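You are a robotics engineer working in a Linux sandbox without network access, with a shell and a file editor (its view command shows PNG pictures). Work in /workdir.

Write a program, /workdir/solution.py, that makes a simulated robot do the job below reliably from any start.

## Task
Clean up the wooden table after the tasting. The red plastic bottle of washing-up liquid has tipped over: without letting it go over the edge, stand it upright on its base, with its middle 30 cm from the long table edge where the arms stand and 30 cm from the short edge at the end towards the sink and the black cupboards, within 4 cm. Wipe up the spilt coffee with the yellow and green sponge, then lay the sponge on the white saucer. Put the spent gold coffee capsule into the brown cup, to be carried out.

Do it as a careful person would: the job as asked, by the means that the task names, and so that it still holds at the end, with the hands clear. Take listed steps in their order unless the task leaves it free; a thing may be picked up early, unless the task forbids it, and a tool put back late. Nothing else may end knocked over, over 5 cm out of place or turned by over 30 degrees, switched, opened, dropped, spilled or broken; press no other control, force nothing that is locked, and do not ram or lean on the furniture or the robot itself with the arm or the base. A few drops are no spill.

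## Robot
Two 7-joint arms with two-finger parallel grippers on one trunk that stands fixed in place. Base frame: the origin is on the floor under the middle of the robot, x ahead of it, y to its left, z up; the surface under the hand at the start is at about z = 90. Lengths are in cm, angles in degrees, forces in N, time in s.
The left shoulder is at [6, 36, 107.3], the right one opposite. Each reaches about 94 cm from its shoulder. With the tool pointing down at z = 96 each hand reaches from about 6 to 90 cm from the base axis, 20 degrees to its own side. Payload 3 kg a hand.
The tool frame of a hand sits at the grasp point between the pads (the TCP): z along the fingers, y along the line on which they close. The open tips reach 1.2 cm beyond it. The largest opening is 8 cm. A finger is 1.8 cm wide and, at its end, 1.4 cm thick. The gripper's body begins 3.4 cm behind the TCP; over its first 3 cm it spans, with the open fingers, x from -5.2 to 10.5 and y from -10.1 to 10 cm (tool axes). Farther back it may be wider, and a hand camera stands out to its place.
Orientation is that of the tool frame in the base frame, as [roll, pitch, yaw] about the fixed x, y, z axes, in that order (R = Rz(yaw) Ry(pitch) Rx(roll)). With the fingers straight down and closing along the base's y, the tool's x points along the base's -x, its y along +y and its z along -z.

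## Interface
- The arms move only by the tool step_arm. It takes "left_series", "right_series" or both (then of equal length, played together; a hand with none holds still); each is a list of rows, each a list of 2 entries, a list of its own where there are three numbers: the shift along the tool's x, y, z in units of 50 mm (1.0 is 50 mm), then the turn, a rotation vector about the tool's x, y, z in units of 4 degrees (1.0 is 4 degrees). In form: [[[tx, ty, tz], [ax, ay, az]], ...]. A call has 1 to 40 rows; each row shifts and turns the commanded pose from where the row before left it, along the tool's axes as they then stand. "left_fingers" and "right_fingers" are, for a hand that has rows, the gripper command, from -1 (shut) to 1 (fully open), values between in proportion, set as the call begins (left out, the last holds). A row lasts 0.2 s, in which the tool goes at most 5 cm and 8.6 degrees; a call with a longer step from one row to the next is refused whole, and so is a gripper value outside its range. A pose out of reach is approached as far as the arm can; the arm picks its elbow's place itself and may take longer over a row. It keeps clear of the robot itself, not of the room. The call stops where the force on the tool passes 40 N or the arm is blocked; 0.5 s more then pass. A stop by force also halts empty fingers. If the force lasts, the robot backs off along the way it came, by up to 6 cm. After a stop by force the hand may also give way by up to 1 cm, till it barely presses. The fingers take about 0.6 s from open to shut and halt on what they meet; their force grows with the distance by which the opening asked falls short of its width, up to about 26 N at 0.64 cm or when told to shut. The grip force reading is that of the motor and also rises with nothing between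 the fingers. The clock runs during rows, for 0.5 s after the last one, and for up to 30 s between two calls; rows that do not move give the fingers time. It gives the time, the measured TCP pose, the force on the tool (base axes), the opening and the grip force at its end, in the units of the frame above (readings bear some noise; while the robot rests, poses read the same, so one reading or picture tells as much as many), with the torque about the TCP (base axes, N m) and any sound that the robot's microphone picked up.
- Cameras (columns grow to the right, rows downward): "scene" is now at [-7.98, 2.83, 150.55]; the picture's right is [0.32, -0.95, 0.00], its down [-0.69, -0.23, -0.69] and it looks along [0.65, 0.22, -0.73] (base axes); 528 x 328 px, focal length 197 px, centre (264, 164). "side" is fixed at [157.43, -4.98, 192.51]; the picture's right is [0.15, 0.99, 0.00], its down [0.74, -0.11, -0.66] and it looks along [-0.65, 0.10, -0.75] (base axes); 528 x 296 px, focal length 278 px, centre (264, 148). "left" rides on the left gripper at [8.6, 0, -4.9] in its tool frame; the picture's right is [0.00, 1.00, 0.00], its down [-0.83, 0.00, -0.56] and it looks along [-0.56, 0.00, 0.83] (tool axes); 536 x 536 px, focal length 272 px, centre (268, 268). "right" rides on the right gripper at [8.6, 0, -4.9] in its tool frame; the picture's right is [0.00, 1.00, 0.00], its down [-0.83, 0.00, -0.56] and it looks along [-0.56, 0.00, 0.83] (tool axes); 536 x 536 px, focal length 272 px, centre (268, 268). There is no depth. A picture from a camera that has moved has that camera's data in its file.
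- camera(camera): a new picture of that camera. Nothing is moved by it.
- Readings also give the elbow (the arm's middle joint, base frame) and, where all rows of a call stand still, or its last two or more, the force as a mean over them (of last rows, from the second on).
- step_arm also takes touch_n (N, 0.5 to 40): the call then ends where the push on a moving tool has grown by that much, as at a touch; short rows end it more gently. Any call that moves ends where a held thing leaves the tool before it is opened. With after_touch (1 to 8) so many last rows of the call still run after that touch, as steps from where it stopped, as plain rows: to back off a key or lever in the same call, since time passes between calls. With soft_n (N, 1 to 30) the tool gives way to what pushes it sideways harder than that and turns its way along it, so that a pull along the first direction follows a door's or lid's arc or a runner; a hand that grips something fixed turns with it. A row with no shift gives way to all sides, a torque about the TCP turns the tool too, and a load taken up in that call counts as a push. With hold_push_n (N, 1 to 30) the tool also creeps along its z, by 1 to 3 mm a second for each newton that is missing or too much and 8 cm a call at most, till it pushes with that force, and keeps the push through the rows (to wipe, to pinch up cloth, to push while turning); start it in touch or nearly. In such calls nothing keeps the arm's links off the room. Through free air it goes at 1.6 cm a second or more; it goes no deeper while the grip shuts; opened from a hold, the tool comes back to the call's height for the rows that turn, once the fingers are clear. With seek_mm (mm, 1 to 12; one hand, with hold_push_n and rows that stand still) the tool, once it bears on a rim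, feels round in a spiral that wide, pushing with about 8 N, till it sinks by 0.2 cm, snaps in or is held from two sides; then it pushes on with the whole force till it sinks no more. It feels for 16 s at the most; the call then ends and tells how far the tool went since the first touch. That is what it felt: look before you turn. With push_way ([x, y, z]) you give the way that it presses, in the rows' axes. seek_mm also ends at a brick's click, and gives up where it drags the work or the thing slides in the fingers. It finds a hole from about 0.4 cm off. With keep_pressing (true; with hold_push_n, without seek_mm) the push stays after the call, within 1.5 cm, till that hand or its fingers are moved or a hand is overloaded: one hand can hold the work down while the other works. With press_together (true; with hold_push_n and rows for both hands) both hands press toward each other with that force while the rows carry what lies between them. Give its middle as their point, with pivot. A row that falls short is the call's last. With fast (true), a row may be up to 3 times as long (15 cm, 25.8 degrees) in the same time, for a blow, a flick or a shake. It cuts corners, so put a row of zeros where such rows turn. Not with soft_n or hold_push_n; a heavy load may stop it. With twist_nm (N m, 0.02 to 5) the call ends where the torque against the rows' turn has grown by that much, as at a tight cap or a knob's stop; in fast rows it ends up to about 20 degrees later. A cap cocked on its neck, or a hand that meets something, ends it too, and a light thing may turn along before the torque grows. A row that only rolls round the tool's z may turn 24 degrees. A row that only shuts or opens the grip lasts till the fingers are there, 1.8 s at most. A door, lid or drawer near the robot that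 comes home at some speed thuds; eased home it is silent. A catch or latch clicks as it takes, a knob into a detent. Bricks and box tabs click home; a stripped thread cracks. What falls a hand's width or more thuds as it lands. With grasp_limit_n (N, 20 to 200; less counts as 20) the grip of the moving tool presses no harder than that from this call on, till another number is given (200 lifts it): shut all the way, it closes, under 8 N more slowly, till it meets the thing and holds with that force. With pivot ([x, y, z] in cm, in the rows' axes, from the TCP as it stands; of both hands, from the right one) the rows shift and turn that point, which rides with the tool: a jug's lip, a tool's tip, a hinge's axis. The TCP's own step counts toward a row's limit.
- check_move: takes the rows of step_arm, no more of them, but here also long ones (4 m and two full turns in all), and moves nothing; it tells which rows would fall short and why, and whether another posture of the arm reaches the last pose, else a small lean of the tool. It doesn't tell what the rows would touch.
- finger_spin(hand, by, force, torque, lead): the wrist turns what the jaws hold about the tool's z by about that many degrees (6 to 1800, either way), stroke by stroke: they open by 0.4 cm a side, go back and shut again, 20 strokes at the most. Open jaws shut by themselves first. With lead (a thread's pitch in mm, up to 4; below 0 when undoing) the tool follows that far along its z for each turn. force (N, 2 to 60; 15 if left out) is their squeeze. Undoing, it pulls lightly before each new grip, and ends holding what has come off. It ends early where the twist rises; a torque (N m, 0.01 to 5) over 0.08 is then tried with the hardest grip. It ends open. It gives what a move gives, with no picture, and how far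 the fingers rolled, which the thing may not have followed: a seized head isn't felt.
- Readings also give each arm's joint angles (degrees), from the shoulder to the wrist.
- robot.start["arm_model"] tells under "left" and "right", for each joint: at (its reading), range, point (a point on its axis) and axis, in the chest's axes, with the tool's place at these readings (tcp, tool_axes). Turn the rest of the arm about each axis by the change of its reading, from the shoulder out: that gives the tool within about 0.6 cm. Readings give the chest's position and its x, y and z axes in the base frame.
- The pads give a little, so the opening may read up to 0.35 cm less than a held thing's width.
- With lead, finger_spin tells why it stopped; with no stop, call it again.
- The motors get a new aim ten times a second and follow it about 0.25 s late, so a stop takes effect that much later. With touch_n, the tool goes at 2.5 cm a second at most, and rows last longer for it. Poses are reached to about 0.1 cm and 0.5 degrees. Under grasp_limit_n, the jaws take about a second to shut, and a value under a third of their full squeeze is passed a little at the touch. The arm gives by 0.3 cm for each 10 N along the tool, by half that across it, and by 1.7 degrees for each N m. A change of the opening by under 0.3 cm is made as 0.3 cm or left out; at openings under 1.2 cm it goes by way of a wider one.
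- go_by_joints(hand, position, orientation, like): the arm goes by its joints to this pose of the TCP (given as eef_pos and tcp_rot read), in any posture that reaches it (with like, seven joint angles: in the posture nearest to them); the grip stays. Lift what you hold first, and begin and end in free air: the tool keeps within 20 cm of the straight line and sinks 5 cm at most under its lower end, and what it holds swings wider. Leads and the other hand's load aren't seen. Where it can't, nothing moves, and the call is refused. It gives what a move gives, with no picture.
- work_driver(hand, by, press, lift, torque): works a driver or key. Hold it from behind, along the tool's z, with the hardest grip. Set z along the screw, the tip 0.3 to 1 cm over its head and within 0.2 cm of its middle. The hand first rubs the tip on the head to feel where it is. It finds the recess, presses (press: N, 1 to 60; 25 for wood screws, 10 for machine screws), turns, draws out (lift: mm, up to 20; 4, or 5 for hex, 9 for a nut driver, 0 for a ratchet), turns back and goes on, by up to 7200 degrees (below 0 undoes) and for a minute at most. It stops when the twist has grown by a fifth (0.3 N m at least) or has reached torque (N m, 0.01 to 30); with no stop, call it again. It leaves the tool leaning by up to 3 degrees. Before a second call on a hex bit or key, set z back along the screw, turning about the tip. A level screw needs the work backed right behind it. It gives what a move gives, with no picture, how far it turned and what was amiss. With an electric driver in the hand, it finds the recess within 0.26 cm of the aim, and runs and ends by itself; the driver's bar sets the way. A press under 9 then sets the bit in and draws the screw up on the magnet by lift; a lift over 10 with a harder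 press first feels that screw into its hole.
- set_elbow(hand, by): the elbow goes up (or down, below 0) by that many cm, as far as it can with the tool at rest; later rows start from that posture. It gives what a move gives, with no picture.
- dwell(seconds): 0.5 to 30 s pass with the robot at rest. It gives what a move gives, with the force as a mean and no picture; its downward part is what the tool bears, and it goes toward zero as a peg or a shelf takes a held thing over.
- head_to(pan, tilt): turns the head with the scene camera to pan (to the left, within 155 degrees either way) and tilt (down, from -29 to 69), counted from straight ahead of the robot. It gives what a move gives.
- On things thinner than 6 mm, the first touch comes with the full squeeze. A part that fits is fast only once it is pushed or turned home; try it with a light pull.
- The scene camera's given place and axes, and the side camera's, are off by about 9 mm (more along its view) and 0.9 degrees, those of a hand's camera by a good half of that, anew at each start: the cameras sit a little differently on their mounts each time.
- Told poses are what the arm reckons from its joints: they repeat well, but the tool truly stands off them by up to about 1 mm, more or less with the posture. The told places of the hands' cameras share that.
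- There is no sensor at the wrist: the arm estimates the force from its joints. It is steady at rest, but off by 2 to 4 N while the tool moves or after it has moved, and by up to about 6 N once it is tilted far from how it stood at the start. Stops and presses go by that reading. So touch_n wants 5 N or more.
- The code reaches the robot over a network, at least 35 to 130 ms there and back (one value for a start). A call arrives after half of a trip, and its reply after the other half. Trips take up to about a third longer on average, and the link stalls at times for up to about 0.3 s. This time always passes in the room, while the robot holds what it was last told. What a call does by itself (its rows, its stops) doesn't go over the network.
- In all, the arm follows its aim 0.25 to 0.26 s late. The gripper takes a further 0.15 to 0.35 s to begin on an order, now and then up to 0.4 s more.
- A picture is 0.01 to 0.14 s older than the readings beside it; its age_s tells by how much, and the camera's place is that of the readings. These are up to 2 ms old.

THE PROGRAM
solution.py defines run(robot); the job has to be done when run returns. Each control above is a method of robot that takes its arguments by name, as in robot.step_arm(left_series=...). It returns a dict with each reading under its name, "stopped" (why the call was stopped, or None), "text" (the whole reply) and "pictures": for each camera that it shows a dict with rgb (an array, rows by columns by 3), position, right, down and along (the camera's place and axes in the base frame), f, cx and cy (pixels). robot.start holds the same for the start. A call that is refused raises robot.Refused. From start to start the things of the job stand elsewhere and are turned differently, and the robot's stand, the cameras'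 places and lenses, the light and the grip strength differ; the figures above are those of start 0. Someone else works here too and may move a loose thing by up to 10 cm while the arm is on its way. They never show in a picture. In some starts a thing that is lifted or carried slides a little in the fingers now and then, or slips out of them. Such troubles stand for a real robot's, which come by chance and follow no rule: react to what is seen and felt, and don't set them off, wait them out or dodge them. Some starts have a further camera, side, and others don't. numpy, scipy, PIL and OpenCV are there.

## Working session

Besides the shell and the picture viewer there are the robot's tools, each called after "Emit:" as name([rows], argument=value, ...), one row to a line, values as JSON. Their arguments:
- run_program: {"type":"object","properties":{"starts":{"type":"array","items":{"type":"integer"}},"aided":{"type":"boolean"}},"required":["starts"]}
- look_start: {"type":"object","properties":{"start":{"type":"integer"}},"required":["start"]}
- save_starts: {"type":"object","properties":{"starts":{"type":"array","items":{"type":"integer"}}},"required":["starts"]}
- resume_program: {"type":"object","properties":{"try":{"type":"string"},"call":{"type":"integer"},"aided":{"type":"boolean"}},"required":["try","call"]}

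Start 0 reads:
clock: 0.0
left_eef_pos: [49.34, 49.08, 125.83]
left_tcp_rot: [-180.0, 0.0, 180.0]
left_force: [0.0, 0.0, 0.0]
left_torque: [0.0, 0.0, 0.0]
left_grip_width: 8.0
left_finger_force: 0.0
left_joint angles: [-15.5, -18.6, -1.1, 111.0, -0.4, 87.6, -16.5]
left_elbow: [3.8, 35.6, 139.9]
right_eef_pos: [48.45, -1.93, 129.26]
right_tcp_rot: [-180.0, 0.0, 180.0]
right_force: [0.0, 0.0, 0.0]
right_torque: [0.0, 0.0, 0.0]
right_grip_width: 8.0
right_finger_force: 0.1
right_joint angles: [33.7, -0.5, 5.0, 86.4, 0.1, 94.2, 38.7]
right_elbow: [12.2, -30.99, 139.0]
chest position: [0.0, -0.01, 107.29]
chest axes: [[1.0, 0.0, 0.0], [0.0, 1.0, 0.0], [0.0, 0.0, 1.0]]
head pan, tilt: [18.5, 46.6]
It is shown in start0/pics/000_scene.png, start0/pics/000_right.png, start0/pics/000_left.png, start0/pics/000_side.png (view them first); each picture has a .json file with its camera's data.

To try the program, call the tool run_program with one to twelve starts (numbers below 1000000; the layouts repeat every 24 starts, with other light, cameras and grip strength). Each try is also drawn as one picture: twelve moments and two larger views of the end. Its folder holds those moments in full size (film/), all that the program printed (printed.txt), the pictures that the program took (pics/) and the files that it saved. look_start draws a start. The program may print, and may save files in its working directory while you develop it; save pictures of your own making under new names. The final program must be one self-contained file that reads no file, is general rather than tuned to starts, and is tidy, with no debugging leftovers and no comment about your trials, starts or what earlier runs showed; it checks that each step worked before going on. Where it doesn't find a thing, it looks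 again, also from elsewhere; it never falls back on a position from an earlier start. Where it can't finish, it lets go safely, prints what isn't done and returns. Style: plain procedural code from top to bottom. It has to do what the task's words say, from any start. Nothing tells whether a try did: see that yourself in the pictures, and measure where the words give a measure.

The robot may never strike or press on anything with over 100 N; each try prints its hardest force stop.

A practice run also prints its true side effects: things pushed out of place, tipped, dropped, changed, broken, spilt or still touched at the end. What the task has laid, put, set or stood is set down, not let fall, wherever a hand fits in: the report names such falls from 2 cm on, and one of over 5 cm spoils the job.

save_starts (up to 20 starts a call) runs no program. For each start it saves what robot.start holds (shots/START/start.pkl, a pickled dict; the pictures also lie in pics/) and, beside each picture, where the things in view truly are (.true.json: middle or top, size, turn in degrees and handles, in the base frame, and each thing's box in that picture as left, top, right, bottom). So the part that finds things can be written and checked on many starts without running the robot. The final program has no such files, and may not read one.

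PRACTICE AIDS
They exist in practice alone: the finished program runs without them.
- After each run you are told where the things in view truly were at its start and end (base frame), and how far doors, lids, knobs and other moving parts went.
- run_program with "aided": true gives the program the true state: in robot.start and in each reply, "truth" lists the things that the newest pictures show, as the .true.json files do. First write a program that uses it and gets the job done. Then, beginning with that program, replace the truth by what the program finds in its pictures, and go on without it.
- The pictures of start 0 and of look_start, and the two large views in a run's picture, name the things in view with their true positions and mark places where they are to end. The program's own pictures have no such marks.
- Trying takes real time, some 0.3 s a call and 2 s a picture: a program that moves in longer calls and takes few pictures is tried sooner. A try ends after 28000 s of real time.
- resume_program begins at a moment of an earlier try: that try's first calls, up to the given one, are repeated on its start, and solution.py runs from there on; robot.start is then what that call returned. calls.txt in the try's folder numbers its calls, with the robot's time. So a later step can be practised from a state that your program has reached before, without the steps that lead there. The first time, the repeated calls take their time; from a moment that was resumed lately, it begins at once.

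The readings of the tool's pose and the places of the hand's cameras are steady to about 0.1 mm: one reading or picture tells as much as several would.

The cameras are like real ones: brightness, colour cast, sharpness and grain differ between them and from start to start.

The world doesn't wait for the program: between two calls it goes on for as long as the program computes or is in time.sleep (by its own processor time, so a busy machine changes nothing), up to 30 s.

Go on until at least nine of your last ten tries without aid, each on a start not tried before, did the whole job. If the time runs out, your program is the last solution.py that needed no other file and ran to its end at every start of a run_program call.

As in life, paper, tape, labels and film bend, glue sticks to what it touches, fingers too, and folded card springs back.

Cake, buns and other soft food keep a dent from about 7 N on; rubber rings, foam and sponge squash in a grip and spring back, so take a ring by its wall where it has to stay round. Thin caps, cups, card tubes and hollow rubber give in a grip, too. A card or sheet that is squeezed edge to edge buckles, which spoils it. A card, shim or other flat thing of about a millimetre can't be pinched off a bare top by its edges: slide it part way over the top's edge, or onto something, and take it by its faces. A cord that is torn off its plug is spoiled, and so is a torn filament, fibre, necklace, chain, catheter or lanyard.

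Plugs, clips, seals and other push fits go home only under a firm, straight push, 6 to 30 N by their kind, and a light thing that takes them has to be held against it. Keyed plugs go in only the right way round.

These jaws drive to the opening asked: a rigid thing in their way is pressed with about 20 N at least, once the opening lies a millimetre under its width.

```bash
cd /workdir; ls -laR . | head -50; for f in start0/pics/*.json; do echo $f; cat $f; echo; done; nproc; free -g; python3 -V; pip list 2>/dev/null | head -50
```

```text
.:
total 16
drwxr-xr-x  4 agent agent 4096 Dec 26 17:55 .
drwxr-xr-x 22 root  root  4096 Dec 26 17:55 ..
drwxr-xr-x  2 agent agent 4096 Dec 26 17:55 pics
drwxr-xr-x  3 agent agent 4096 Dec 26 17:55 start0

./pics:
total 8
drwxr-xr-x 2 agent agent 4096 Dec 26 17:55 .
drwxr-xr-x 4 agent agent 4096 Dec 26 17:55 ..

./start0:
total 12
drwxr-xr-x 3 agent agent 4096 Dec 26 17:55 .
drwxr-xr-x 4 agent agent 4096 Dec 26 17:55 ..
drwxr-xr-x 2 agent agent 4096 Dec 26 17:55 pics

./start0/pics:
total 1252
drwxr-xr-x 2 agent agent   4096 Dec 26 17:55 .
drwxr-xr-x 3 agent agent   4096 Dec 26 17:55 ..
-rw-r--r-- 1 agent agent    193 Jan  1  1970 000_left.json
-rw-r--r-- 1 agent agent 377266 Jan  1  1970 000_left.png
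-rw-r--r-- 1 agent agent    190 Jan  1  1970 000_right.json
-rw-r--r-- 1 agent agent 385109 Jan  1  1970 000_right.png
-rw-r--r-- 1 agent agent    194 Jan  1  1970 000_scene.json
-rw-r--r-- 1 agent agent 256855 Jan  1  1970 000_scene.png
-rw-r--r-- 1 agent agent    196 Jan  1  1970 000_side.json
-rw-r--r-- 1 agent agent 226156 Jan  1  1970 000_side.png
start0/pics/000_left.json
{"position": [40.65, 49.11, 130.76], "right": [-0.0008, 1.0, 0.0005], "down": [0.8259, 0.0004, 0.5638], "along": [0.5638, 0.0009, -0.8259], "f": 272.5, "cx": 268.0, "cy": 268.0, "age_s": 0.027}
start0/pics/000_right.json
{"position": [39.91, -2.0, 134.16], "right": [-0.001, 1.0, 0.001], "down": [0.8264, 0.0004, 0.5631], "along": [0.5631, 0.0014, -0.8264], "f": 272.5, "cx": 268.0, "cy": 268.0, "age_s": 0.033}
start0/pics/000_scene.json
{"position": [-7.98, 2.83, 150.55], "right": [0.3181, -0.9481, 0.0], "down": [-0.6884, -0.231, -0.6875], "along": [0.6518, 0.2187, -0.7262], "f": 197.3, "cx": 264.0, "cy": 164.0, "age_s": 0.023}
start0/pics/000_side.json
{"position": [157.43, -4.98, 192.51], "right": [0.1513, 0.9885, 0.0], "down": [0.7439, -0.1139, -0.6585], "along": [-0.6509, 0.0996, -0.7526], "f": 278.4, "cx": 264.0, "cy": 148.0, "age_s": 0.018}
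2
               total        used        free      shared  buff/cache   available
Mem:               3           0           3           0           0           3
Swap:              0           0           0
Python 3.13.15
```

View /workdir/start0/pics/000_scene.png

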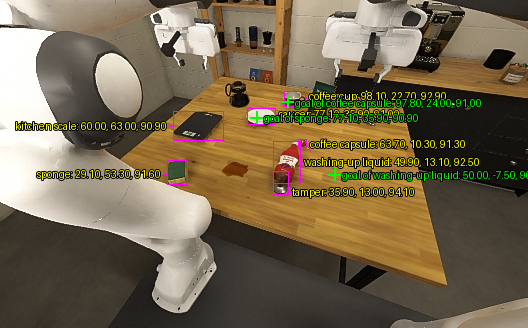

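View /workdir/start0/pics/000_right.png

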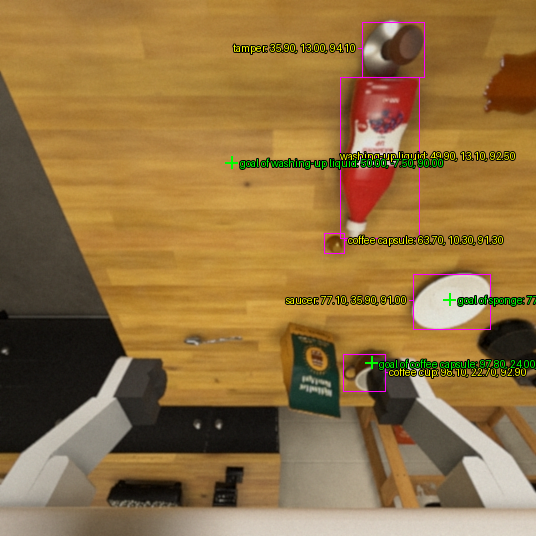

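View /workdir/start0/pics/000_left.png

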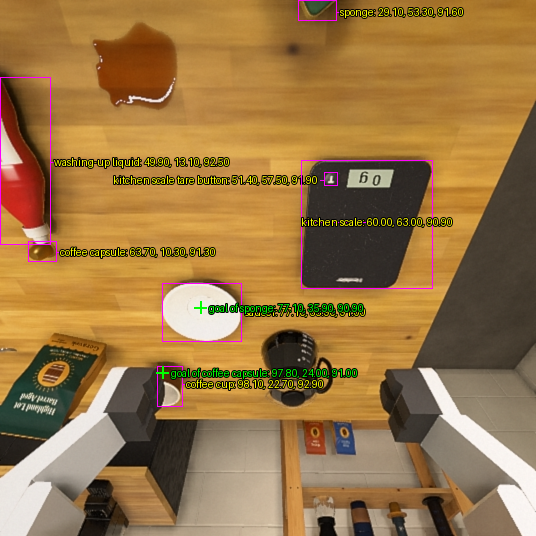

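View /workdir/start0/pics/000_side.png

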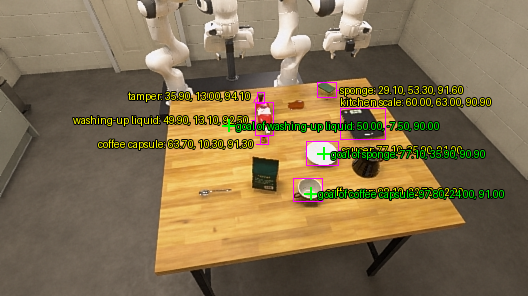

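Emit:
save_starts(starts=[0,1,2,3,4,5,6,7,8,9,10,11,12,13,14,15,16,17,18,19])

```text
shots/0: start.pkl, pics/000_scene.true.json, pics/000_right.true.json, pics/000_left.true.json, pics/000_side.true.json
shots/1: start.pkl, pics/000_scene.true.json, pics/000_right.true.json, pics/000_left.true.json, pics/000_side.true.json
shots/2: start.pkl, pics/000_scene.true.json, pics/000_right.true.json, pics/000_left.true.json, pics/000_side.true.json
shots/3: start.pkl, pics/000_scene.true.json, pics/000_right.true.json, pics/000_left.true.json, pics/000_side.true.json
shots/4: start.pkl, pics/000_scene.true.json, pics/000_right.true.json, pics/000_left.true.json, pics/000_side.true.json
shots/5: start.pkl, pics/000_scene.true.json, pics/000_right.true.json, pics/000_left.true.json, pics/000_side.true.json
shots/6: start.pkl, pics/000_scene.true.json, pics/000_right.true.json, pics/000_left.true.json, pics/000_side.true.json
shots/7: start.pkl, pics/000_scene.true.json, pics/000_right.true.json, pics/000_left.true.json, pics/000_side.true.json
shots/8: start.pkl, pics/000_scene.true.json, pics/000_right.true.json, pics/000_left.true.json, pics/000_side.true.json
shots/9: start.pkl, pics/000_scene.true.json, pics/000_right.true.json, pics/000_left.true.json, pics/000_side.true.json
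shots/10: start.pkl, pics/000_scene.true.json, pics/000_right.true.json, pics/000_left.true.json, pics/000_side.true.json
shots/11: start.pkl, pics/000_scene.true.json, pics/000_right.true.json, pics/000_left.true.json, pics/000_side.true.json
shots/12: start.pkl, pics/000_scene.true.json, pics/000_right.true.json, pics/000_left.true.json, pics/000_side.true.json
shots/13: start.pkl, pics/000_scene.true.json, pics/000_right.true.json, pics/000_left.true.json, pics/000_side.true.json
shots/14: start.pkl, pics/000_scene.true.json, pics/000_right.true.json, pics/000_left.true.json, pics/000_side.true.json
shots/15: start.pkl, pics/000_scene.true.json, pics/000_right.true.json, pics/000_left.true.json, pics/000_side.true.json
shots/16: start.pkl, pics/000_scene.true.json, pics/000_right.true.json, pics/000_left.true.json, pics/000_side.true.json
shots/17: start.pkl, pics/000_scene.true.json, pics/000_right.true.json, pics/000_left.true.json, pics/000_side.true.json
shots/18: start.pkl, pics/000_scene.true.json, pics/000_right.true.json, pics/000_left.true.json, pics/000_side.true.json
shots/19: start.pkl, pics/000_scene.true.json, pics/000_right.true.json, pics/000_left.true.json, pics/000_side.true.json
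```

```bash
cd /workdir; ls; ls shots | head -30; ls -R shots/0; python3 -c "
import numpy, scipy, cv2, PIL; print(numpy.__version__, scipy.__version__, cv2.__version__, PIL.__version__)
try:
    import matplotlib; print(matplotlib.__version__)
except Exception as e: print(e)
"
```

```text
pics
shots
start0
0
1
10
11
12
13
14
15
16
17
18
19
2
3
4
5
6
7
8
9
shots/0:
pics
start.pkl

shots/0/pics:
000_left.json
000_left.png
000_left.true.json
000_right.json
000_right.png
000_right.true.json
000_scene.json
000_scene.png
000_scene.true.json
000_side.json
000_side.png
000_side.true.json
2.3.5 1.16.1 4.12.0 12.3.0
No module named 'matplotlib'
```

Emit:
save_starts(starts=[20,21,22,23,24,25,26,27,28,29,30,31,32,33,34,35,36,37,38,39])

```text
shots/20: start.pkl, pics/000_scene.true.json, pics/000_right.true.json, pics/000_left.true.json, pics/000_side.true.json
shots/21: start.pkl, pics/000_scene.true.json, pics/000_right.true.json, pics/000_left.true.json, pics/000_side.true.json
shots/22: start.pkl, pics/000_scene.true.json, pics/000_right.true.json, pics/000_left.true.json, pics/000_side.true.json
shots/23: start.pkl, pics/000_scene.true.json, pics/000_right.true.json, pics/000_left.true.json, pics/000_side.true.json
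shots/24: start.pkl, pics/000_scene.true.json, pics/000_right.true.json, pics/000_left.true.json, pics/000_side.true.json
shots/25: start.pkl, pics/000_scene.true.json, pics/000_right.true.json, pics/000_left.true.json, pics/000_side.true.json
shots/26: start.pkl, pics/000_scene.true.json, pics/000_right.true.json, pics/000_left.true.json, pics/000_side.true.json
shots/27: start.pkl, pics/000_scene.true.json, pics/000_right.true.json, pics/000_left.true.json, pics/000_side.true.json
shots/28: start.pkl, pics/000_scene.true.json, pics/000_right.true.json, pics/000_left.true.json, pics/000_side.true.json
shots/29: start.pkl, pics/000_scene.true.json, pics/000_right.true.json, pics/000_left.true.json, pics/000_side.true.json
shots/30: start.pkl, pics/000_scene.true.json, pics/000_right.true.json, pics/000_left.true.json, pics/000_side.true.json
shots/31: start.pkl, pics/000_scene.true.json, pics/000_right.true.json, pics/000_left.true.json, pics/000_side.true.json
shots/32: start.pkl, pics/000_scene.true.json, pics/000_right.true.json, pics/000_left.true.json, pics/000_side.true.json
shots/33: start.pkl, pics/000_scene.true.json, pics/000_right.true.json, pics/000_left.true.json, pics/000_side.true.json
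shots/34: start.pkl, pics/000_scene.true.json, pics/000_right.true.json, pics/000_left.true.json, pics/000_side.true.json
shots/35: start.pkl, pics/000_scene.true.json, pics/000_right.true.json, pics/000_left.true.json, pics/000_side.true.json
shots/36: start.pkl, pics/000_scene.true.json, pics/000_right.true.json, pics/000_left.true.json, pics/000_side.true.json
shots/37: start.pkl, pics/000_scene.true.json, pics/000_right.true.json, pics/000_left.true.json, pics/000_side.true.json
shots/38: start.pkl, pics/000_scene.true.json, pics/000_right.true.json, pics/000_left.true.json, pics/000_side.true.json
shots/39: start.pkl, pics/000_scene.true.json, pics/000_right.true.json, pics/000_left.true.json, pics/000_side.true.json
```

```bash
cd /workdir; cat shots/0/pics/000_scene.true.json; echo; cat shots/0/pics/000_left.true.json; echo; python3 -c "
import pickle
s=pickle.load(open('shots/0/start.pkl','rb'))
for k,v in s.items():
    if k=='pictures':
        for c,p in v.items(): print(c,{a:(b if a!='rgb' else b.shape) for a,b in p.items()})
    else: print(repr(k),repr(v))
"
```

```text
{"time_s": 0.0, "things": [{"name": "washing-up liquid", "centre": [49.9, 13.1, 92.5], "size": [7.8, 5.0, 22.5], "yaw": -91.0, "tilt": 90, "foot_top_z": [89.8, 95.2], "box": [273, 141, 300, 183]}, {"name": "tasting table", "top": [70.0, 22.5, 90.0], "size": [116.5, 96.0], "yaw": -90.0}, {"name": "sponge", "centre": [29.1, 53.3, 91.6], "corners": [[34.5, 53.4, 90.3], [31.1, 58.3, 90.3], [23.7, 53.3, 91.7], [27.1, 48.3, 90.3]], "top_z": 93.2, "box": [167, 160, 187, 184]}, {"name": "saucer", "centre": [77.1, 35.9, 91.0], "size": [15.0, 14.8, 2.0], "yaw": -175.0, "tilt": 0, "foot_top_z": [90.0, 92.0], "box": [247, 108, 275, 124]}, {"name": "coffee capsule", "centre": [63.7, 10.3, 91.3], "size":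 [3.7, 3.7, 2.6], "yaw": 37.0, "tilt": 0, "foot_top_z": [90.0, 92.6], "box": [298, 139, 306, 147]}, {"name": "coffee cup", "centre": [98.1, 22.7, 92.9], "size": [12.5, 9.9, 5.9], "yaw": 102.0, "tilt": 0, "foot_top_z": [90.0, 95.9], "handles": [[99.3, 17.2, 93.4]], "box": [284, 91, 305, 106]}, {"name": "kitchen scale tare button", "centre": [51.4, 57.5, 91.9], "handles": [[51.4, 57.5, 92.1]], "moves": "slides", "axis": [0.0, 0.0, -1.0], "now": -0.0, "shut_open": [0.0, 0.2]}, {"name": "kitchen scale", "centre": [60.0, 63.0, 90.9], "size": [17.0, 22.0, 1.8], "yaw": -90.0, "tilt": 0, "foot_top_z": [90.0, 91.8], "box": [173, 111, 223, 140]}, {"name": "tamper", "centre": [35.9, 13.0, 94.1], "size": [5.6, 5.6, 8.2], "yaw": -90.0, "tilt": 0, "foot_top_z": [90.0, 98.2], "box": [273, 171, 288, 194]}]}
{"time_s": 0.0, "things": [{"name": "washing-up liquid", "centre": [49.9, 13.1, 92.5], "size": [7.8, 5.0, 22.5], "yaw": -91.0, "tilt": 90, "foot_top_z": [89.8, 95.2], "box": [0, 77, 50, 244]}, {"name": "tasting table", "top": [70.0, 22.5, 90.0], "size": [116.5, 96.0], "yaw": -90.0}, {"name": "sponge", "centre": [29.1, 53.3, 91.6], "corners": [[34.5, 53.4, 90.3], [31.1, 58.3, 90.3], [23.7, 53.3, 91.7], [27.1, 48.3, 90.3]], "top_z": 93.2, "box": [298, 0, 336, 20]}, {"name": "saucer", "centre": [77.1, 35.9, 91.0], "size": [15.0, 14.8, 2.0], "yaw": -175.0, "tilt": 0, "foot_top_z": [90.0, 92.0], "box": [162, 283, 241, 341]}, {"name": "coffee capsule", "centre": [63.7, 10.3, 91.3], "size": [3.7, 3.7, 2.6], "yaw": 37.0, "tilt": 0, "foot_top_z": [90.0, 92.6], "box": [28, 241, 56, 261]}, {"name": "coffee cup", "centre": [98.1, 22.7, 92.9], "size": [12.5, 9.9, 5.9], "yaw": 102.0, "tilt": 0, "foot_top_z": [90.0, 95.9], "handles": [[99.3, 17.2, 93.4]], "box": [157, 366, 182, 406]}, {"name": "kitchen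 scale tare button", "centre": [51.4, 57.5, 91.9], "handles": [[51.4, 57.5, 92.1]], "moves": "slides", "axis": [0.0, 0.0, -1.0], "now": -0.0, "shut_open": [0.0, 0.2], "box": [324, 172, 337, 185]}, {"name": "kitchen scale", "centre": [60.0, 63.0, 90.9], "size": [17.0, 22.0, 1.8], "yaw": -90.0, "tilt": 0, "foot_top_z": [90.0, 91.8], "box": [301, 160, 432, 288]}, {"name": "tamper", "centre": [35.9, 13.0, 94.1], "size": [5.6, 5.6, 8.2], "yaw": -90.0, "tilt": 0, "foot_top_z": [90.0, 98.2]}]}
'stopped' None
'text' 'clock: 0.0\nleft_eef_pos: [49.34, 49.08, 125.83]\nleft_tcp_rot: [-180.0, 0.0, 180.0]\nleft_force: [0.0, 0.0, 0.0]\nleft_torque: [0.0, 0.0, 0.0]\nleft_grip_width: 8.0\nleft_finger_force: 0.0\nleft_joint angles: [-15.5, -18.6, -1.1, 111.0, -0.4, 87.6, -16.5]\nleft_elbow: [3.8, 35.6, 139.9]\nright_eef_pos: [48.45, -1.93, 129.26]\nright_tcp_rot: [-180.0, 0.0, 180.0]\nright_force: [0.0, 0.0, 0.0]\nright_torque: [0.0, 0.0, 0.0]\nright_grip_width: 8.0\nright_finger_force: 0.1\nright_joint angles: [33.7, -0.5, 5.0, 86.4, 0.1, 94.2, 38.7]\nright_elbow: [12.2, -30.99, 139.0]\nchest position: [0.0, -0.01, 107.29]\nchest axes: [[1.0, 0.0, 0.0], [0.0, 1.0, 0.0], [0.0, 0.0, 1.0]]\nhead pan, tilt: [18.5, 46.6]'
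'clock' 0.0
'left_eef_pos' [49.34, 49.08, 125.83]
'left_tcp_rot' [-180.0, 0.0, 180.0]
'left_force' [0.0, 0.0, 0.0]
'left_torque' [0.0, 0.0, 0.0]
'left_grip_width' 8.0
'left_finger_force' 0.0
'left_joint angles' [-15.5, -18.6, -1.1, 111.0, -0.4, 87.6, -16.5]
'left_elbow' [3.8, 35.6, 139.9]
'right_eef_pos' [48.45, -1.93, 129.26]
'right_tcp_rot' [-180.0, 0.0, 180.0]
'right_force' [0.0, 0.0, 0.0]
'right_torque' [0.0, 0.0, 0.0]
'right_grip_width' 8.0
'right_finger_force' 0.1
'right_joint angles' [33.7, -0.5, 5.0, 86.4, 0.1, 94.2, 38.7]
'right_elbow' [12.2, -30.99, 139.0]
'chest position' [0.0, -0.01, 107.29]
'chest axes' [[1.0, 0.0, 0.0], [0.0, 1.0, 0.0], [0.0, 0.0, 1.0]]
'head pan, tilt' [18.5, 46.6]
scene {'position': array([ -7.98,   2.83, 150.55]), 'right': array([ 0.3181, -0.9481,  0.    ]), 'down': array([-0.6884, -0.231 , -0.6875]), 'along': array([ 0.6518,  0.2187, -0.7262]), 'f': 197.3, 'cx': 264.0, 'cy': 164.0, 'age_s': 0.023, 'rgb': (328, 528, 3)}
right {'position': array([ 39.91,  -2.  , 134.16]), 'right': array([-0.001,  1.   ,  0.001]), 'down': array([8.264e-01, 4.000e-04, 5.631e-01]), 'along': array([ 0.5631,  0.0014, -0.8264]), 'f': 272.5, 'cx': 268.0, 'cy': 268.0, 'age_s': 0.033, 'rgb': (536, 536, 3)}
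left {'position': array([ 40.65,  49.11, 130.76]), 'right': array([-8.e-04,  1.e+00,  5.e-04]), 'down': array([8.259e-01, 4.000e-04, 5.638e-01]), 'along': array([ 0.5638,  0.0009, -0.8259]), 'f': 272.5, 'cx': 268.0, 'cy': 268.0, 'age_s': 0.027, 'rgb': (536, 536, 3)}
side {'position': array([157.43,  -4.98, 192.51]), 'right': array([0.1513, 0.9885, 0.    ]), 'down': array([ 0.7439, -0.1139, -0.6585]), 'along': array([-0.6509,  0.0996, -0.7526]), 'f': 278.4, 'cx': 264.0, 'cy': 148.0, 'age_s': 0.018, 'rgb': (296, 528, 3)}
'arm_model' {'left': {'at': [-15.45, -18.58, -1.09, 110.97, -0.35, 87.59, -16.48], 'range': [[-164.0, 164.0], [-99.0, 99.0], [-164.0, 164.0], [6.0, 174.0], [-164.0, 164.0], [-33.0, 179.0], [-209.0, 119.0]], 'point': [[6.0, 36.0, 0.0], [6.0, 36.0, 0.0], [-3.71, 33.32, 29.95], [3.79, 35.55, 32.58], [40.89, 46.58, 39.22], [40.89, 46.58, 39.22], [49.34, 49.08, 28.53]], 'axis': [[0.0, 0.0, -1.0], [-0.2665, 0.9638, 0.0], [0.3071, 0.0849, -0.9479], [-0.2839, 0.9588, -0.0061], [-0.9581, -0.2834, 0.0417], [-0.2836, 0.9589, 0.0001], [-0.0004, -0.0002, 1.0]], 'slides': [False, False, False, False, False, False, False], 'tcp': [49.34, 49.08, 18.53], 'tool_axes': [[-1.0, 0.0001, -0.0004], [0.0001, 1.0, 0.0002], [0.0004, 0.0002, -1.0]]}, 'right': {'at': [33.7, -0.55, 5.01, 86.41, 0.07, 94.15, 38.71], 'range': [[-164.0, 164.0], [-99.0, 99.0], [-164.0, 164.0], [6.0, 174.0], [-164.0, 164.0], [-33.0, 179.0], [-209.0, 119.0]], 'point': [[6.0, -36.0, 0.0], [6.0, -36.0, 0.0], [5.75, -36.17, 31.6], [12.19, -31.01, 31.68], [41.61, -7.42, 42.67], [41.61, -7.42, 42.67], [48.47, -1.92, 31.97]], 'axis': [[0.0, 0.0, 1.0], [-0.5548, 0.832, 0.0], [-0.0079, -0.0053, 1.0], [-0.6253, 0.7803, -0.0008], [0.7783, 0.6238, 0.0721], [-0.6254, 0.7803, 0.0004], [-0.0006, 0.0001, -1.0]], 'slides':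 [False, False, False, False, False, False, False], 'tcp': [48.46, -1.92, 21.97], 'tool_axes': [[-1.0, 0.0, 0.0006], [0.0, 1.0, 0.0001], [-0.0006, 0.0001, -1.0]]}}
```

```bash
cd /workdir; mkdir -p dev; cat > dev/summ.py <<'E'
import json,glob,pickle
for s in range(40):
    th={}
    for f in glob.glob(f'shots/{s}/pics/*.true.json'):
        for t in json.load(open(f))['things']: th[t['name']]=t
    st=pickle.load(open(f'shots/{s}/start.pkl','rb'))
    def c(n):
        t=th.get(n)
        if not t: return 'NA'
        return '%s/%s'%(t.get('centre',t.get('top')),t.get('yaw'))+('' if not t.get('tilt') else ' t%d'%t['tilt'])
    print(s,'T',c('tasting table'),th['tasting table']['size'],'B',c('washing-up liquid'),'Sp',c('sponge'),'Sa',c('saucer'),'Cap',c('coffee capsule'),'Cup',c('coffee cup'),'Tam',c('tamper'), 'Sc',c('kitchen scale'), len(th))
E
python3 dev/summ.py
```

```text
0 T [70.0, 22.5, 90.0]/-90.0 [116.5, 96.0] B [49.9, 13.1, 92.5]/-91.0 t90 Sp [29.1, 53.3, 91.6]/None Sa [77.1, 35.9, 91.0]/-175.0 Cap [63.7, 10.3, 91.3]/37.0 Cup [98.1, 22.7, 92.9]/102.0 Tam [35.9, 13.0, 94.1]/-90.0 Sc [60.0, 63.0, 90.9]/-90.0 9
1 T [70.0, 12.4, 90.0]/-90.0 [116.5, 96.0] B [45.9, 6.8, 92.5]/-91.0 t90 Sp [29.7, 57.1, 91.6]/None Sa [55.2, 33.2, 91.0]/-118.0 Cap [62.1, 15.3, 91.3]/-116.0 Cup [96.0, 21.3, 92.9]/-142.0 Tam [31.9, 6.7, 94.1]/-90.0 Sc [56.0, 56.7, 90.9]/-90.0 9
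2 T [75.0, 7.5, 90.0]/-90.0 [116.5, 96.0] B [50.9, 2.0, 92.5]/-91.0 t90 Sp [34.9, 53.4, 91.6]/None Sa [65.4, 18.9, 91.0]/83.0 Cap [95.7, 21.8, 91.3]/-72.0 Cup [91.2, 7.3, 92.9]/-164.0 Tam [36.9, 1.9, 94.1]/-90.0 Sc [61.0, 51.9, 90.9]/-90.0 9
3 T [70.0, 32.4, 90.0]/-90.0 [116.5, 96.0] B [52.8, 17.9, 92.5]/-115.0 t90 Sp [24.9, 66.3, 91.6]/None Sa [57.3, 22.8, 93.5]/-3.0 t160 Cap [77.0, 21.8, 91.3]/127.0 Cup [100.6, 32.5, 92.9]/179.0 Tam [34.6, 23.0, 94.1]/-90.0 Sc NA 8
4 T [70.0, 12.5, 90.0]/-90.0 [116.5, 96.0] B [55.2, 3.1, 92.5]/-91.0 t90 Sp [42.7, 41.2, 91.6]/None Sa [62.8, 22.6, 91.0]/-53.0 Cap [71.4, 39.4, 91.3]/-38.0 Cup [91.0, 17.8, 92.9]/123.0 Tam [41.2, 3.0, 94.1]/-90.0 Sc NA 7
5 T [70.0, -27.5, 90.0]/-90.0 [116.5, 96.0] B [55.5, -36.9, 92.5]/-91.0 t90 Sp [25.1, -3.8, 91.6]/None Sa [65.9, -12.4, 91.0]/-109.0 Cap [83.9, -15.6, 91.3]/-117.0 Cup [99.4, -19.4, 92.9]/156.0 Tam [41.5, -37.0, 94.1]/-90.0 Sc [65.6, 13.0, 90.9]/-90.0 10
6 T [70.0, 2.4, 90.0]/-90.0 [116.5, 96.0] B [58.9, -7.1, 92.5]/-90.0 t90 Sp [44.1, 38.5, 91.6]/None Sa [56.2, 10.0, 91.0]/-79.0 Cap [75.7, -49.9, 91.3]/47.0 Cup [94.2, 6.8, 92.9]/-108.0 Tam [42.8, -7.0, 94.1]/-90.0 Sc [66.8, 43.0, 90.9]/-90.0 10
7 T [70.0, -7.5, 90.0]/-90.0 [116.5, 96.0] B [49.7, -16.9, 92.5]/-91.0 t90 Sp [24.7, 34.6, 91.6]/None Sa [64.9, 10.8, 91.0]/91.0 Cap [75.8, 6.9, 91.3]/84.0 Cup [91.5, -4.1, 92.9]/22.0 Tam [35.7, -17.0, 94.1]/-90.0 Sc [59.8, 33.0, 90.9]/-90.0 12
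8 T [75.0, 7.4, 90.0]/-90.0 [116.5, 96.0] B [50.9, 1.6, 92.5]/-91.0 t90 Sp [47.9, 36.2, 91.6]/None Sa [74.5, 29.6, 91.0]/167.0 Cap [68.9, 6.0, 91.3]/120.0 Cup [95.2, 22.0, 92.9]/175.0 Tam [36.9, 1.5, 94.1]/-90.0 Sc NA 8
9 T [70.0, 12.5, 90.0]/-90.0 [116.5, 96.0] B [48.9, 3.1, 92.5]/-91.0 t90 Sp [38.7, 56.2, 91.6]/None Sa [60.6, 16.6, 91.0]/15.0 Cap [76.7, 39.6, 91.3]/177.0 Cup [99.5, 21.3, 92.9]/-128.0 Tam [34.9, 3.0, 94.1]/-90.0 Sc NA 8
10 T [70.0, 12.5, 90.0]/-90.0 [116.5, 96.0] B [53.6, 3.1, 92.5]/-91.0 t90 Sp [39.3, 36.6, 91.6]/None Sa [59.9, 32.9, 91.0]/112.0 Cap [78.4, 22.7, 91.3]/15.0 Cup [99.0, 15.6, 92.9]/-157.0 Tam [39.6, 3.0, 94.1]/-90.0 Sc [63.7, 53.0, 90.9]/-90.0 9
11 T [80.0, 7.4, 90.0]/-90.0 [116.5, 96.0] B [57.3, 0.2, 92.5]/-106.0 t90 Sp [44.0, 61.5, 91.6]/None Sa [68.7, 8.3, 91.0]/156.0 Cap [89.5, -7.4, 91.3]/61.0 Cup [96.8, 9.2, 92.9]/-157.0 Tam [42.0, 1.2, 94.1]/-90.0 Sc NA 8
12 T [70.0, 12.5, 90.0]/-90.0 [116.5, 96.0] B [47.9, 11.0, 92.5]/-86.0 t90 Sp [34.0, 67.0, 91.6]/None Sa [57.6, 8.5, 92.1]/-117.0 t22 Cap [71.4, 43.9, 91.3]/-136.0 Cup [96.5, 26.3, 92.9]/-20.0 Tam [32.0, 10.2, 94.1]/-90.0 Sc [56.0, 60.2, 90.9]/-90.0 9
13 T [70.0, 12.5, 90.0]/-90.0 [116.5, 96.0] B [49.1, 3.1, 92.5]/-91.0 t90 Sp [28.7, 24.1, 91.6]/None Sa [60.0, 12.3, 91.0]/-55.0 Cap [70.0, -2.4, 91.3]/42.0 Cup [83.5, 19.1, 92.9]/10.0 Tam [35.1, 3.0, 94.1]/-90.0 Sc [59.2, 53.0, 90.9]/-90.0 10
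14 T [70.0, 2.5, 90.0]/-90.0 [116.5, 96.0] B [53.6, -9.0, 92.5]/-96.0 t90 Sp [45.3, 27.1, 91.6]/None Sa [55.7, -3.2, 93.6]/138.0 t159 Cap [83.1, -0.2, 91.3]/-146.0 Cup [95.5, 10.9, 92.9]/-165.0 Tam [38.8, -7.0, 94.1]/-90.0 Sc [62.8, 43.0, 90.9]/-90.0 11
15 T [70.0, -7.6, 90.0]/-90.0 [116.5, 96.0] B [45.9, -10.3, 92.5]/-91.0 t90 Sp [32.9, 21.1, 91.6]/None Sa [58.7, 4.1, 91.0]/-116.0 Cap [79.1, -4.1, 91.3]/-154.0 Cup [92.7, -2.4, 92.9]/27.0 Tam [31.9, -10.4, 94.1]/-90.0 Sc [56.0, 39.6, 90.9]/-90.0 9
16 T [80.0, 2.4, 90.0]/-90.0 [116.5, 96.0] B [55.9, -3.7, 92.5]/-91.0 t90 Sp [36.5, 23.7, 91.6]/None Sa [69.2, 24.7, 91.0]/122.0 Cap [58.1, 10.3, 91.3]/-12.0 Cup [91.5, 7.3, 92.9]/-102.0 Tam NA Sc [66.0, 46.2, 90.9]/-90.0 8
17 T [70.0, 2.4, 90.0]/-90.0 [116.5, 96.0] B [46.6, -1.7, 93.5]/-90.0 t85 Sp [30.9, 53.1, 91.6]/None Sa [52.5, -1.9, 91.7]/-153.0 t14 Cap [76.7, 13.9, 91.3]/-147.0 Cup [94.5, 7.9, 92.9]/132.0 Tam NA Sc [56.0, 48.3, 90.9]/-90.0 9
18 T [70.0, -27.5, 90.0]/-90.0 [116.5, 96.0] B [56.3, -36.9, 92.5]/-91.0 t90 Sp [29.7, -4.5, 91.6]/None Sa [63.0, -18.6, 91.0]/-3.0 Cap [89.2, -11.6, 91.3]/-138.0 Cup [99.1, -28.8, 92.9]/-94.0 Tam [42.3, -37.0, 94.1]/-90.0 Sc [66.4, 13.0, 90.9]/-90.0 11
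19 T [70.0, 7.5, 90.0]/-90.0 [116.5, 96.0] B [46.6, 2.9, 92.5]/-108.0 t90 Sp [34.1, 30.9, 91.6]/None Sa [55.2, 5.7, 93.5]/-44.0 t160 Cap [51.0, 30.1, 91.3]/27.0 Cup [94.8, 24.4, 92.9]/10.0 Tam [32.0, 4.4, 94.1]/-90.0 Sc [56.0, 54.4, 90.9]/-90.0 9
20 T [70.0, 2.5, 90.0]/-90.0 [116.5, 96.0] B [55.3, -6.9, 92.5]/-91.0 t90 Sp [34.6, 40.4, 91.6]/None Sa [52.7, 25.4, 91.0]/-90.0 Cap [60.1, -1.9, 91.3]/-13.0 Cup [94.3, 14.9, 92.9]/100.0 Tam [41.3, -7.0, 94.1]/-90.0 Sc [65.4, 43.0, 90.9]/-90.0 9
21 T [75.0, 12.4, 90.0]/-90.0 [116.5, 96.0] B [59.4, 3.1, 92.5]/-91.0 t90 Sp [36.4, 36.6, 91.6]/None Sa [66.3, 20.1, 91.0]/-22.0 Cap [76.7, 4.7, 91.3]/-26.0 Cup [95.2, 26.9, 92.9]/179.0 Tam [45.4, 3.0, 94.1]/-90.0 Sc NA 8
22 T [70.0, 2.4, 90.0]/-90.0 [116.5, 96.0] B [55.9, -6.9, 92.5]/-91.0 t90 Sp [44.2, 52.4, 91.6]/None Sa [55.9, 11.7, 91.0]/-28.0 Cap [74.5, -12.4, 91.3]/116.0 Cup [92.3, 10.1, 92.9]/6.0 Tam [41.9, -7.0, 94.1]/-90.0 Sc [66.0, 43.0, 90.9]/-90.0 9
23 T [70.0, 22.4, 90.0]/-90.0 [116.5, 96.0] B [50.0, 13.1, 92.5]/-91.0 t90 Sp [35.3, 72.0, 91.6]/None Sa [64.8, 43.6, 91.0]/170.0 Cap [65.4, 14.2, 91.3]/-23.0 Cup [100.3, 29.7, 92.9]/116.0 Tam [36.0, 13.0, 94.1]/-90.0 Sc NA 7
24 T [70.0, 22.5, 90.0]/-90.0 [116.5, 96.0] B [49.9, 13.1, 92.5]/-91.0 t90 Sp [29.1, 53.3, 91.6]/None Sa [77.1, 35.9, 91.0]/-175.0 Cap [63.7, 10.3, 91.3]/37.0 Cup [98.1, 22.7, 92.9]/102.0 Tam [35.9, 13.0, 94.1]/-90.0 Sc NA 8
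25 T [70.0, 12.5, 90.0]/-90.0 [116.5, 96.0] B [45.9, 6.8, 92.5]/-91.0 t90 Sp [29.7, 57.1, 91.6]/None Sa [55.2, 33.2, 91.0]/-117.0 Cap [62.1, 15.3, 91.3]/-115.0 Cup [96.0, 21.3, 92.9]/-142.0 Tam [31.9, 6.7, 94.1]/-90.0 Sc [56.0, 56.7, 90.9]/-90.0 9
26 T [75.0, 7.5, 90.0]/-90.0 [116.5, 96.0] B [50.9, 2.0, 92.5]/-91.0 t90 Sp [34.9, 53.4, 91.6]/None Sa [65.4, 18.9, 91.0]/83.0 Cap [95.7, 21.8, 91.3]/-72.0 Cup [91.2, 7.3, 92.9]/-164.0 Tam [36.9, 1.9, 94.1]/-90.0 Sc [61.0, 51.9, 90.9]/-90.0 9
27 T [70.0, 32.4, 90.0]/-90.0 [116.5, 96.0] B [52.8, 17.9, 92.5]/-115.0 t90 Sp [24.9, 66.3, 91.6]/None Sa [57.3, 22.8, 93.5]/-3.0 t160 Cap [77.0, 21.8, 91.3]/127.0 Cup [100.6, 32.5, 92.9]/179.0 Tam [34.6, 23.0, 94.1]/-90.0 Sc NA 8
28 T [70.0, 12.5, 90.0]/-90.0 [116.5, 96.0] B [55.2, 3.1, 92.5]/-91.0 t90 Sp [42.7, 41.2, 91.6]/None Sa [62.8, 22.6, 91.0]/-53.0 Cap [71.4, 39.4, 91.3]/-38.0 Cup [91.0, 17.8, 92.9]/123.0 Tam [41.2, 3.0, 94.1]/-90.0 Sc [65.3, 53.0, 90.9]/-90.0 9
29 T [70.0, -27.6, 90.0]/-90.0 [116.5, 96.0] B [55.5, -36.9, 92.5]/-91.0 t90 Sp [25.1, -3.8, 91.6]/None Sa [65.9, -12.4, 91.0]/-109.0 Cap [83.9, -15.6, 91.3]/-117.0 Cup [99.4, -19.5, 92.9]/156.0 Tam [41.5, -37.0, 94.1]/-90.0 Sc [65.6, 13.0, 90.9]/-90.0 11
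30 T [70.0, 2.5, 90.0]/-90.0 [116.5, 96.0] B [58.9, -7.1, 92.5]/-90.0 t90 Sp [44.1, 38.5, 91.6]/None Sa [56.2, 10.0, 91.0]/-79.0 Cap [75.7, -49.9, 91.3]/47.0 Cup [94.2, 6.8, 92.9]/-108.0 Tam [42.8, -7.0, 94.1]/-90.0 Sc [66.8, 43.0, 90.9]/-90.0 10
31 T [70.0, -7.6, 90.0]/-90.0 [116.5, 96.0] B [49.7, -16.9, 92.5]/-91.0 t90 Sp [24.7, 34.6, 91.6]/None Sa [64.9, 10.8, 91.0]/91.0 Cap [75.8, 6.9, 91.3]/84.0 Cup [91.5, -4.1, 92.9]/22.0 Tam [35.7, -17.0, 94.1]/-90.0 Sc [59.8, 33.0, 90.9]/-90.0 10
32 T [75.0, 7.4, 90.0]/-90.0 [116.5, 96.0] B [50.9, 1.6, 92.5]/-91.0 t90 Sp [47.9, 36.2, 91.6]/None Sa [74.5, 29.6, 91.0]/167.0 Cap [68.9, 6.0, 91.3]/120.0 Cup [95.2, 22.0, 92.9]/175.0 Tam [36.9, 1.5, 94.1]/-90.0 Sc [61.0, 51.5, 90.9]/-90.0 9
33 T [70.0, 12.4, 90.0]/-90.0 [116.5, 96.0] B [48.9, 3.1, 92.5]/-91.0 t90 Sp [38.7, 56.2, 91.6]/None Sa [60.6, 16.6, 91.0]/15.0 Cap [76.7, 39.6, 91.3]/177.0 Cup [99.5, 21.3, 92.9]/-128.0 Tam [34.9, 3.0, 94.1]/-90.0 Sc [59.0, 53.0, 90.9]/-90.0 9
34 T [70.0, 12.5, 90.0]/-90.0 [116.5, 96.0] B [53.6, 3.1, 92.5]/-91.0 t90 Sp [39.3, 36.6, 91.6]/None Sa [59.9, 32.9, 91.0]/112.0 Cap [78.4, 22.7, 91.3]/15.0 Cup [99.0, 15.6, 92.9]/-157.0 Tam [39.6, 3.0, 94.1]/-90.0 Sc [63.7, 53.0, 90.9]/-90.0 9
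35 T [80.0, 7.4, 90.0]/-90.0 [116.5, 96.0] B [57.3, 0.2, 92.5]/-106.0 t90 Sp [44.0, 61.5, 91.6]/None Sa [68.7, 8.3, 91.0]/156.0 Cap [89.5, -7.4, 91.3]/61.0 Cup [96.8, 9.2, 92.9]/-157.0 Tam NA Sc [66.0, 51.2, 90.9]/-90.0 8
36 T [70.0, 12.4, 90.0]/-90.0 [116.5, 96.0] B [47.9, 11.0, 92.5]/-86.0 t90 Sp [34.0, 67.0, 91.6]/None Sa [57.6, 8.5, 92.1]/-117.0 t22 Cap [71.4, 43.9, 91.3]/-136.0 Cup [96.5, 26.2, 92.9]/-20.0 Tam [32.0, 10.2, 94.1]/-90.0 Sc NA 9
37 T [70.0, 12.4, 90.0]/-90.0 [116.5, 96.0] B [49.1, 3.1, 92.5]/-91.0 t90 Sp [28.7, 24.1, 91.6]/None Sa [60.0, 12.3, 91.0]/-55.0 Cap [70.0, -2.4, 91.3]/42.0 Cup [83.5, 19.1, 92.9]/10.0 Tam [35.1, 3.0, 94.1]/-90.0 Sc [59.2, 53.0, 90.9]/-90.0 10
38 T [70.0, 2.4, 90.0]/-90.0 [116.5, 96.0] B [53.6, -9.1, 92.5]/-96.0 t90 Sp [45.3, 27.1, 91.6]/None Sa [55.7, -3.2, 93.6]/138.0 t159 Cap [83.1, -0.2, 91.3]/-146.0 Cup [95.5, 10.9, 92.9]/-165.0 Tam [38.8, -7.0, 94.1]/-90.0 Sc [62.8, 43.0, 90.9]/-90.0 12
39 T [70.0, -7.5, 90.0]/-90.0 [116.5, 96.0] B [45.9, -10.3, 92.5]/-91.0 t90 Sp [32.9, 21.1, 91.6]/None Sa [58.7, 4.1, 91.0]/-115.0 Cap [79.1, -4.1, 91.3]/-154.0 Cup [92.7, -2.4, 92.9]/27.0 Tam [31.9, -10.4, 94.1]/-90.0 Sc [56.0, 39.6, 90.9]/-90.0 11
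```

```bash
cd /workdir; cat > dev/mont.py <<'E'
import sys,cv2,numpy as np
def mont(files,out,cols,scale=1.0,labels=None):
    ims=[]
    for i,f in enumerate(files):
        im=cv2.imread(f) if isinstance(f,str) else f
        if im is None: continue
        im=cv2.resize(im,None,fx=scale,fy=scale,interpolation=cv2.INTER_AREA if scale<1 else cv2.INTER_CUBIC)
        if labels: cv2.putText(im,str(labels[i]),(4,16),0,0.55,(0,255,0),2)
        ims.append(im)
    h=max(i.shape[0] for i in ims); w=max(i.shape[1] for i in ims)
    rows=(len(ims)+cols-1)//cols
    M=np.zeros((rows*h,cols*w,3),np.uint8)
    for k,im in enumerate(ims):
        M[k//cols*h:k//cols*h+im.shape[0],k%cols*w:k%cols*w+im.shape[1]]=im
    cv2.imwrite(out,M)
if __name__=='__main__':
    out=sys.argv[1]; cols=int(sys.argv[2]); sc=float(sys.argv[3]); fs=sys.argv[4:]
    mont(fs,out,cols,sc,[f.split('/')[-1][:-4] for f in fs])
E
python3 - <<'E'
import sys; sys.path.insert(0,'dev')
from mont import mont
mont([f'shots/{s}/pics/000_scene.png' for s in range(12)],'dev/m1.png',3,1.0,list(range(12)))
mont([f'shots/{s}/pics/000_scene.png' for s in range(12,24)],'dev/m2.png',3,1.0,list(range(12,24)))
E
```

```text
(no output)
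```

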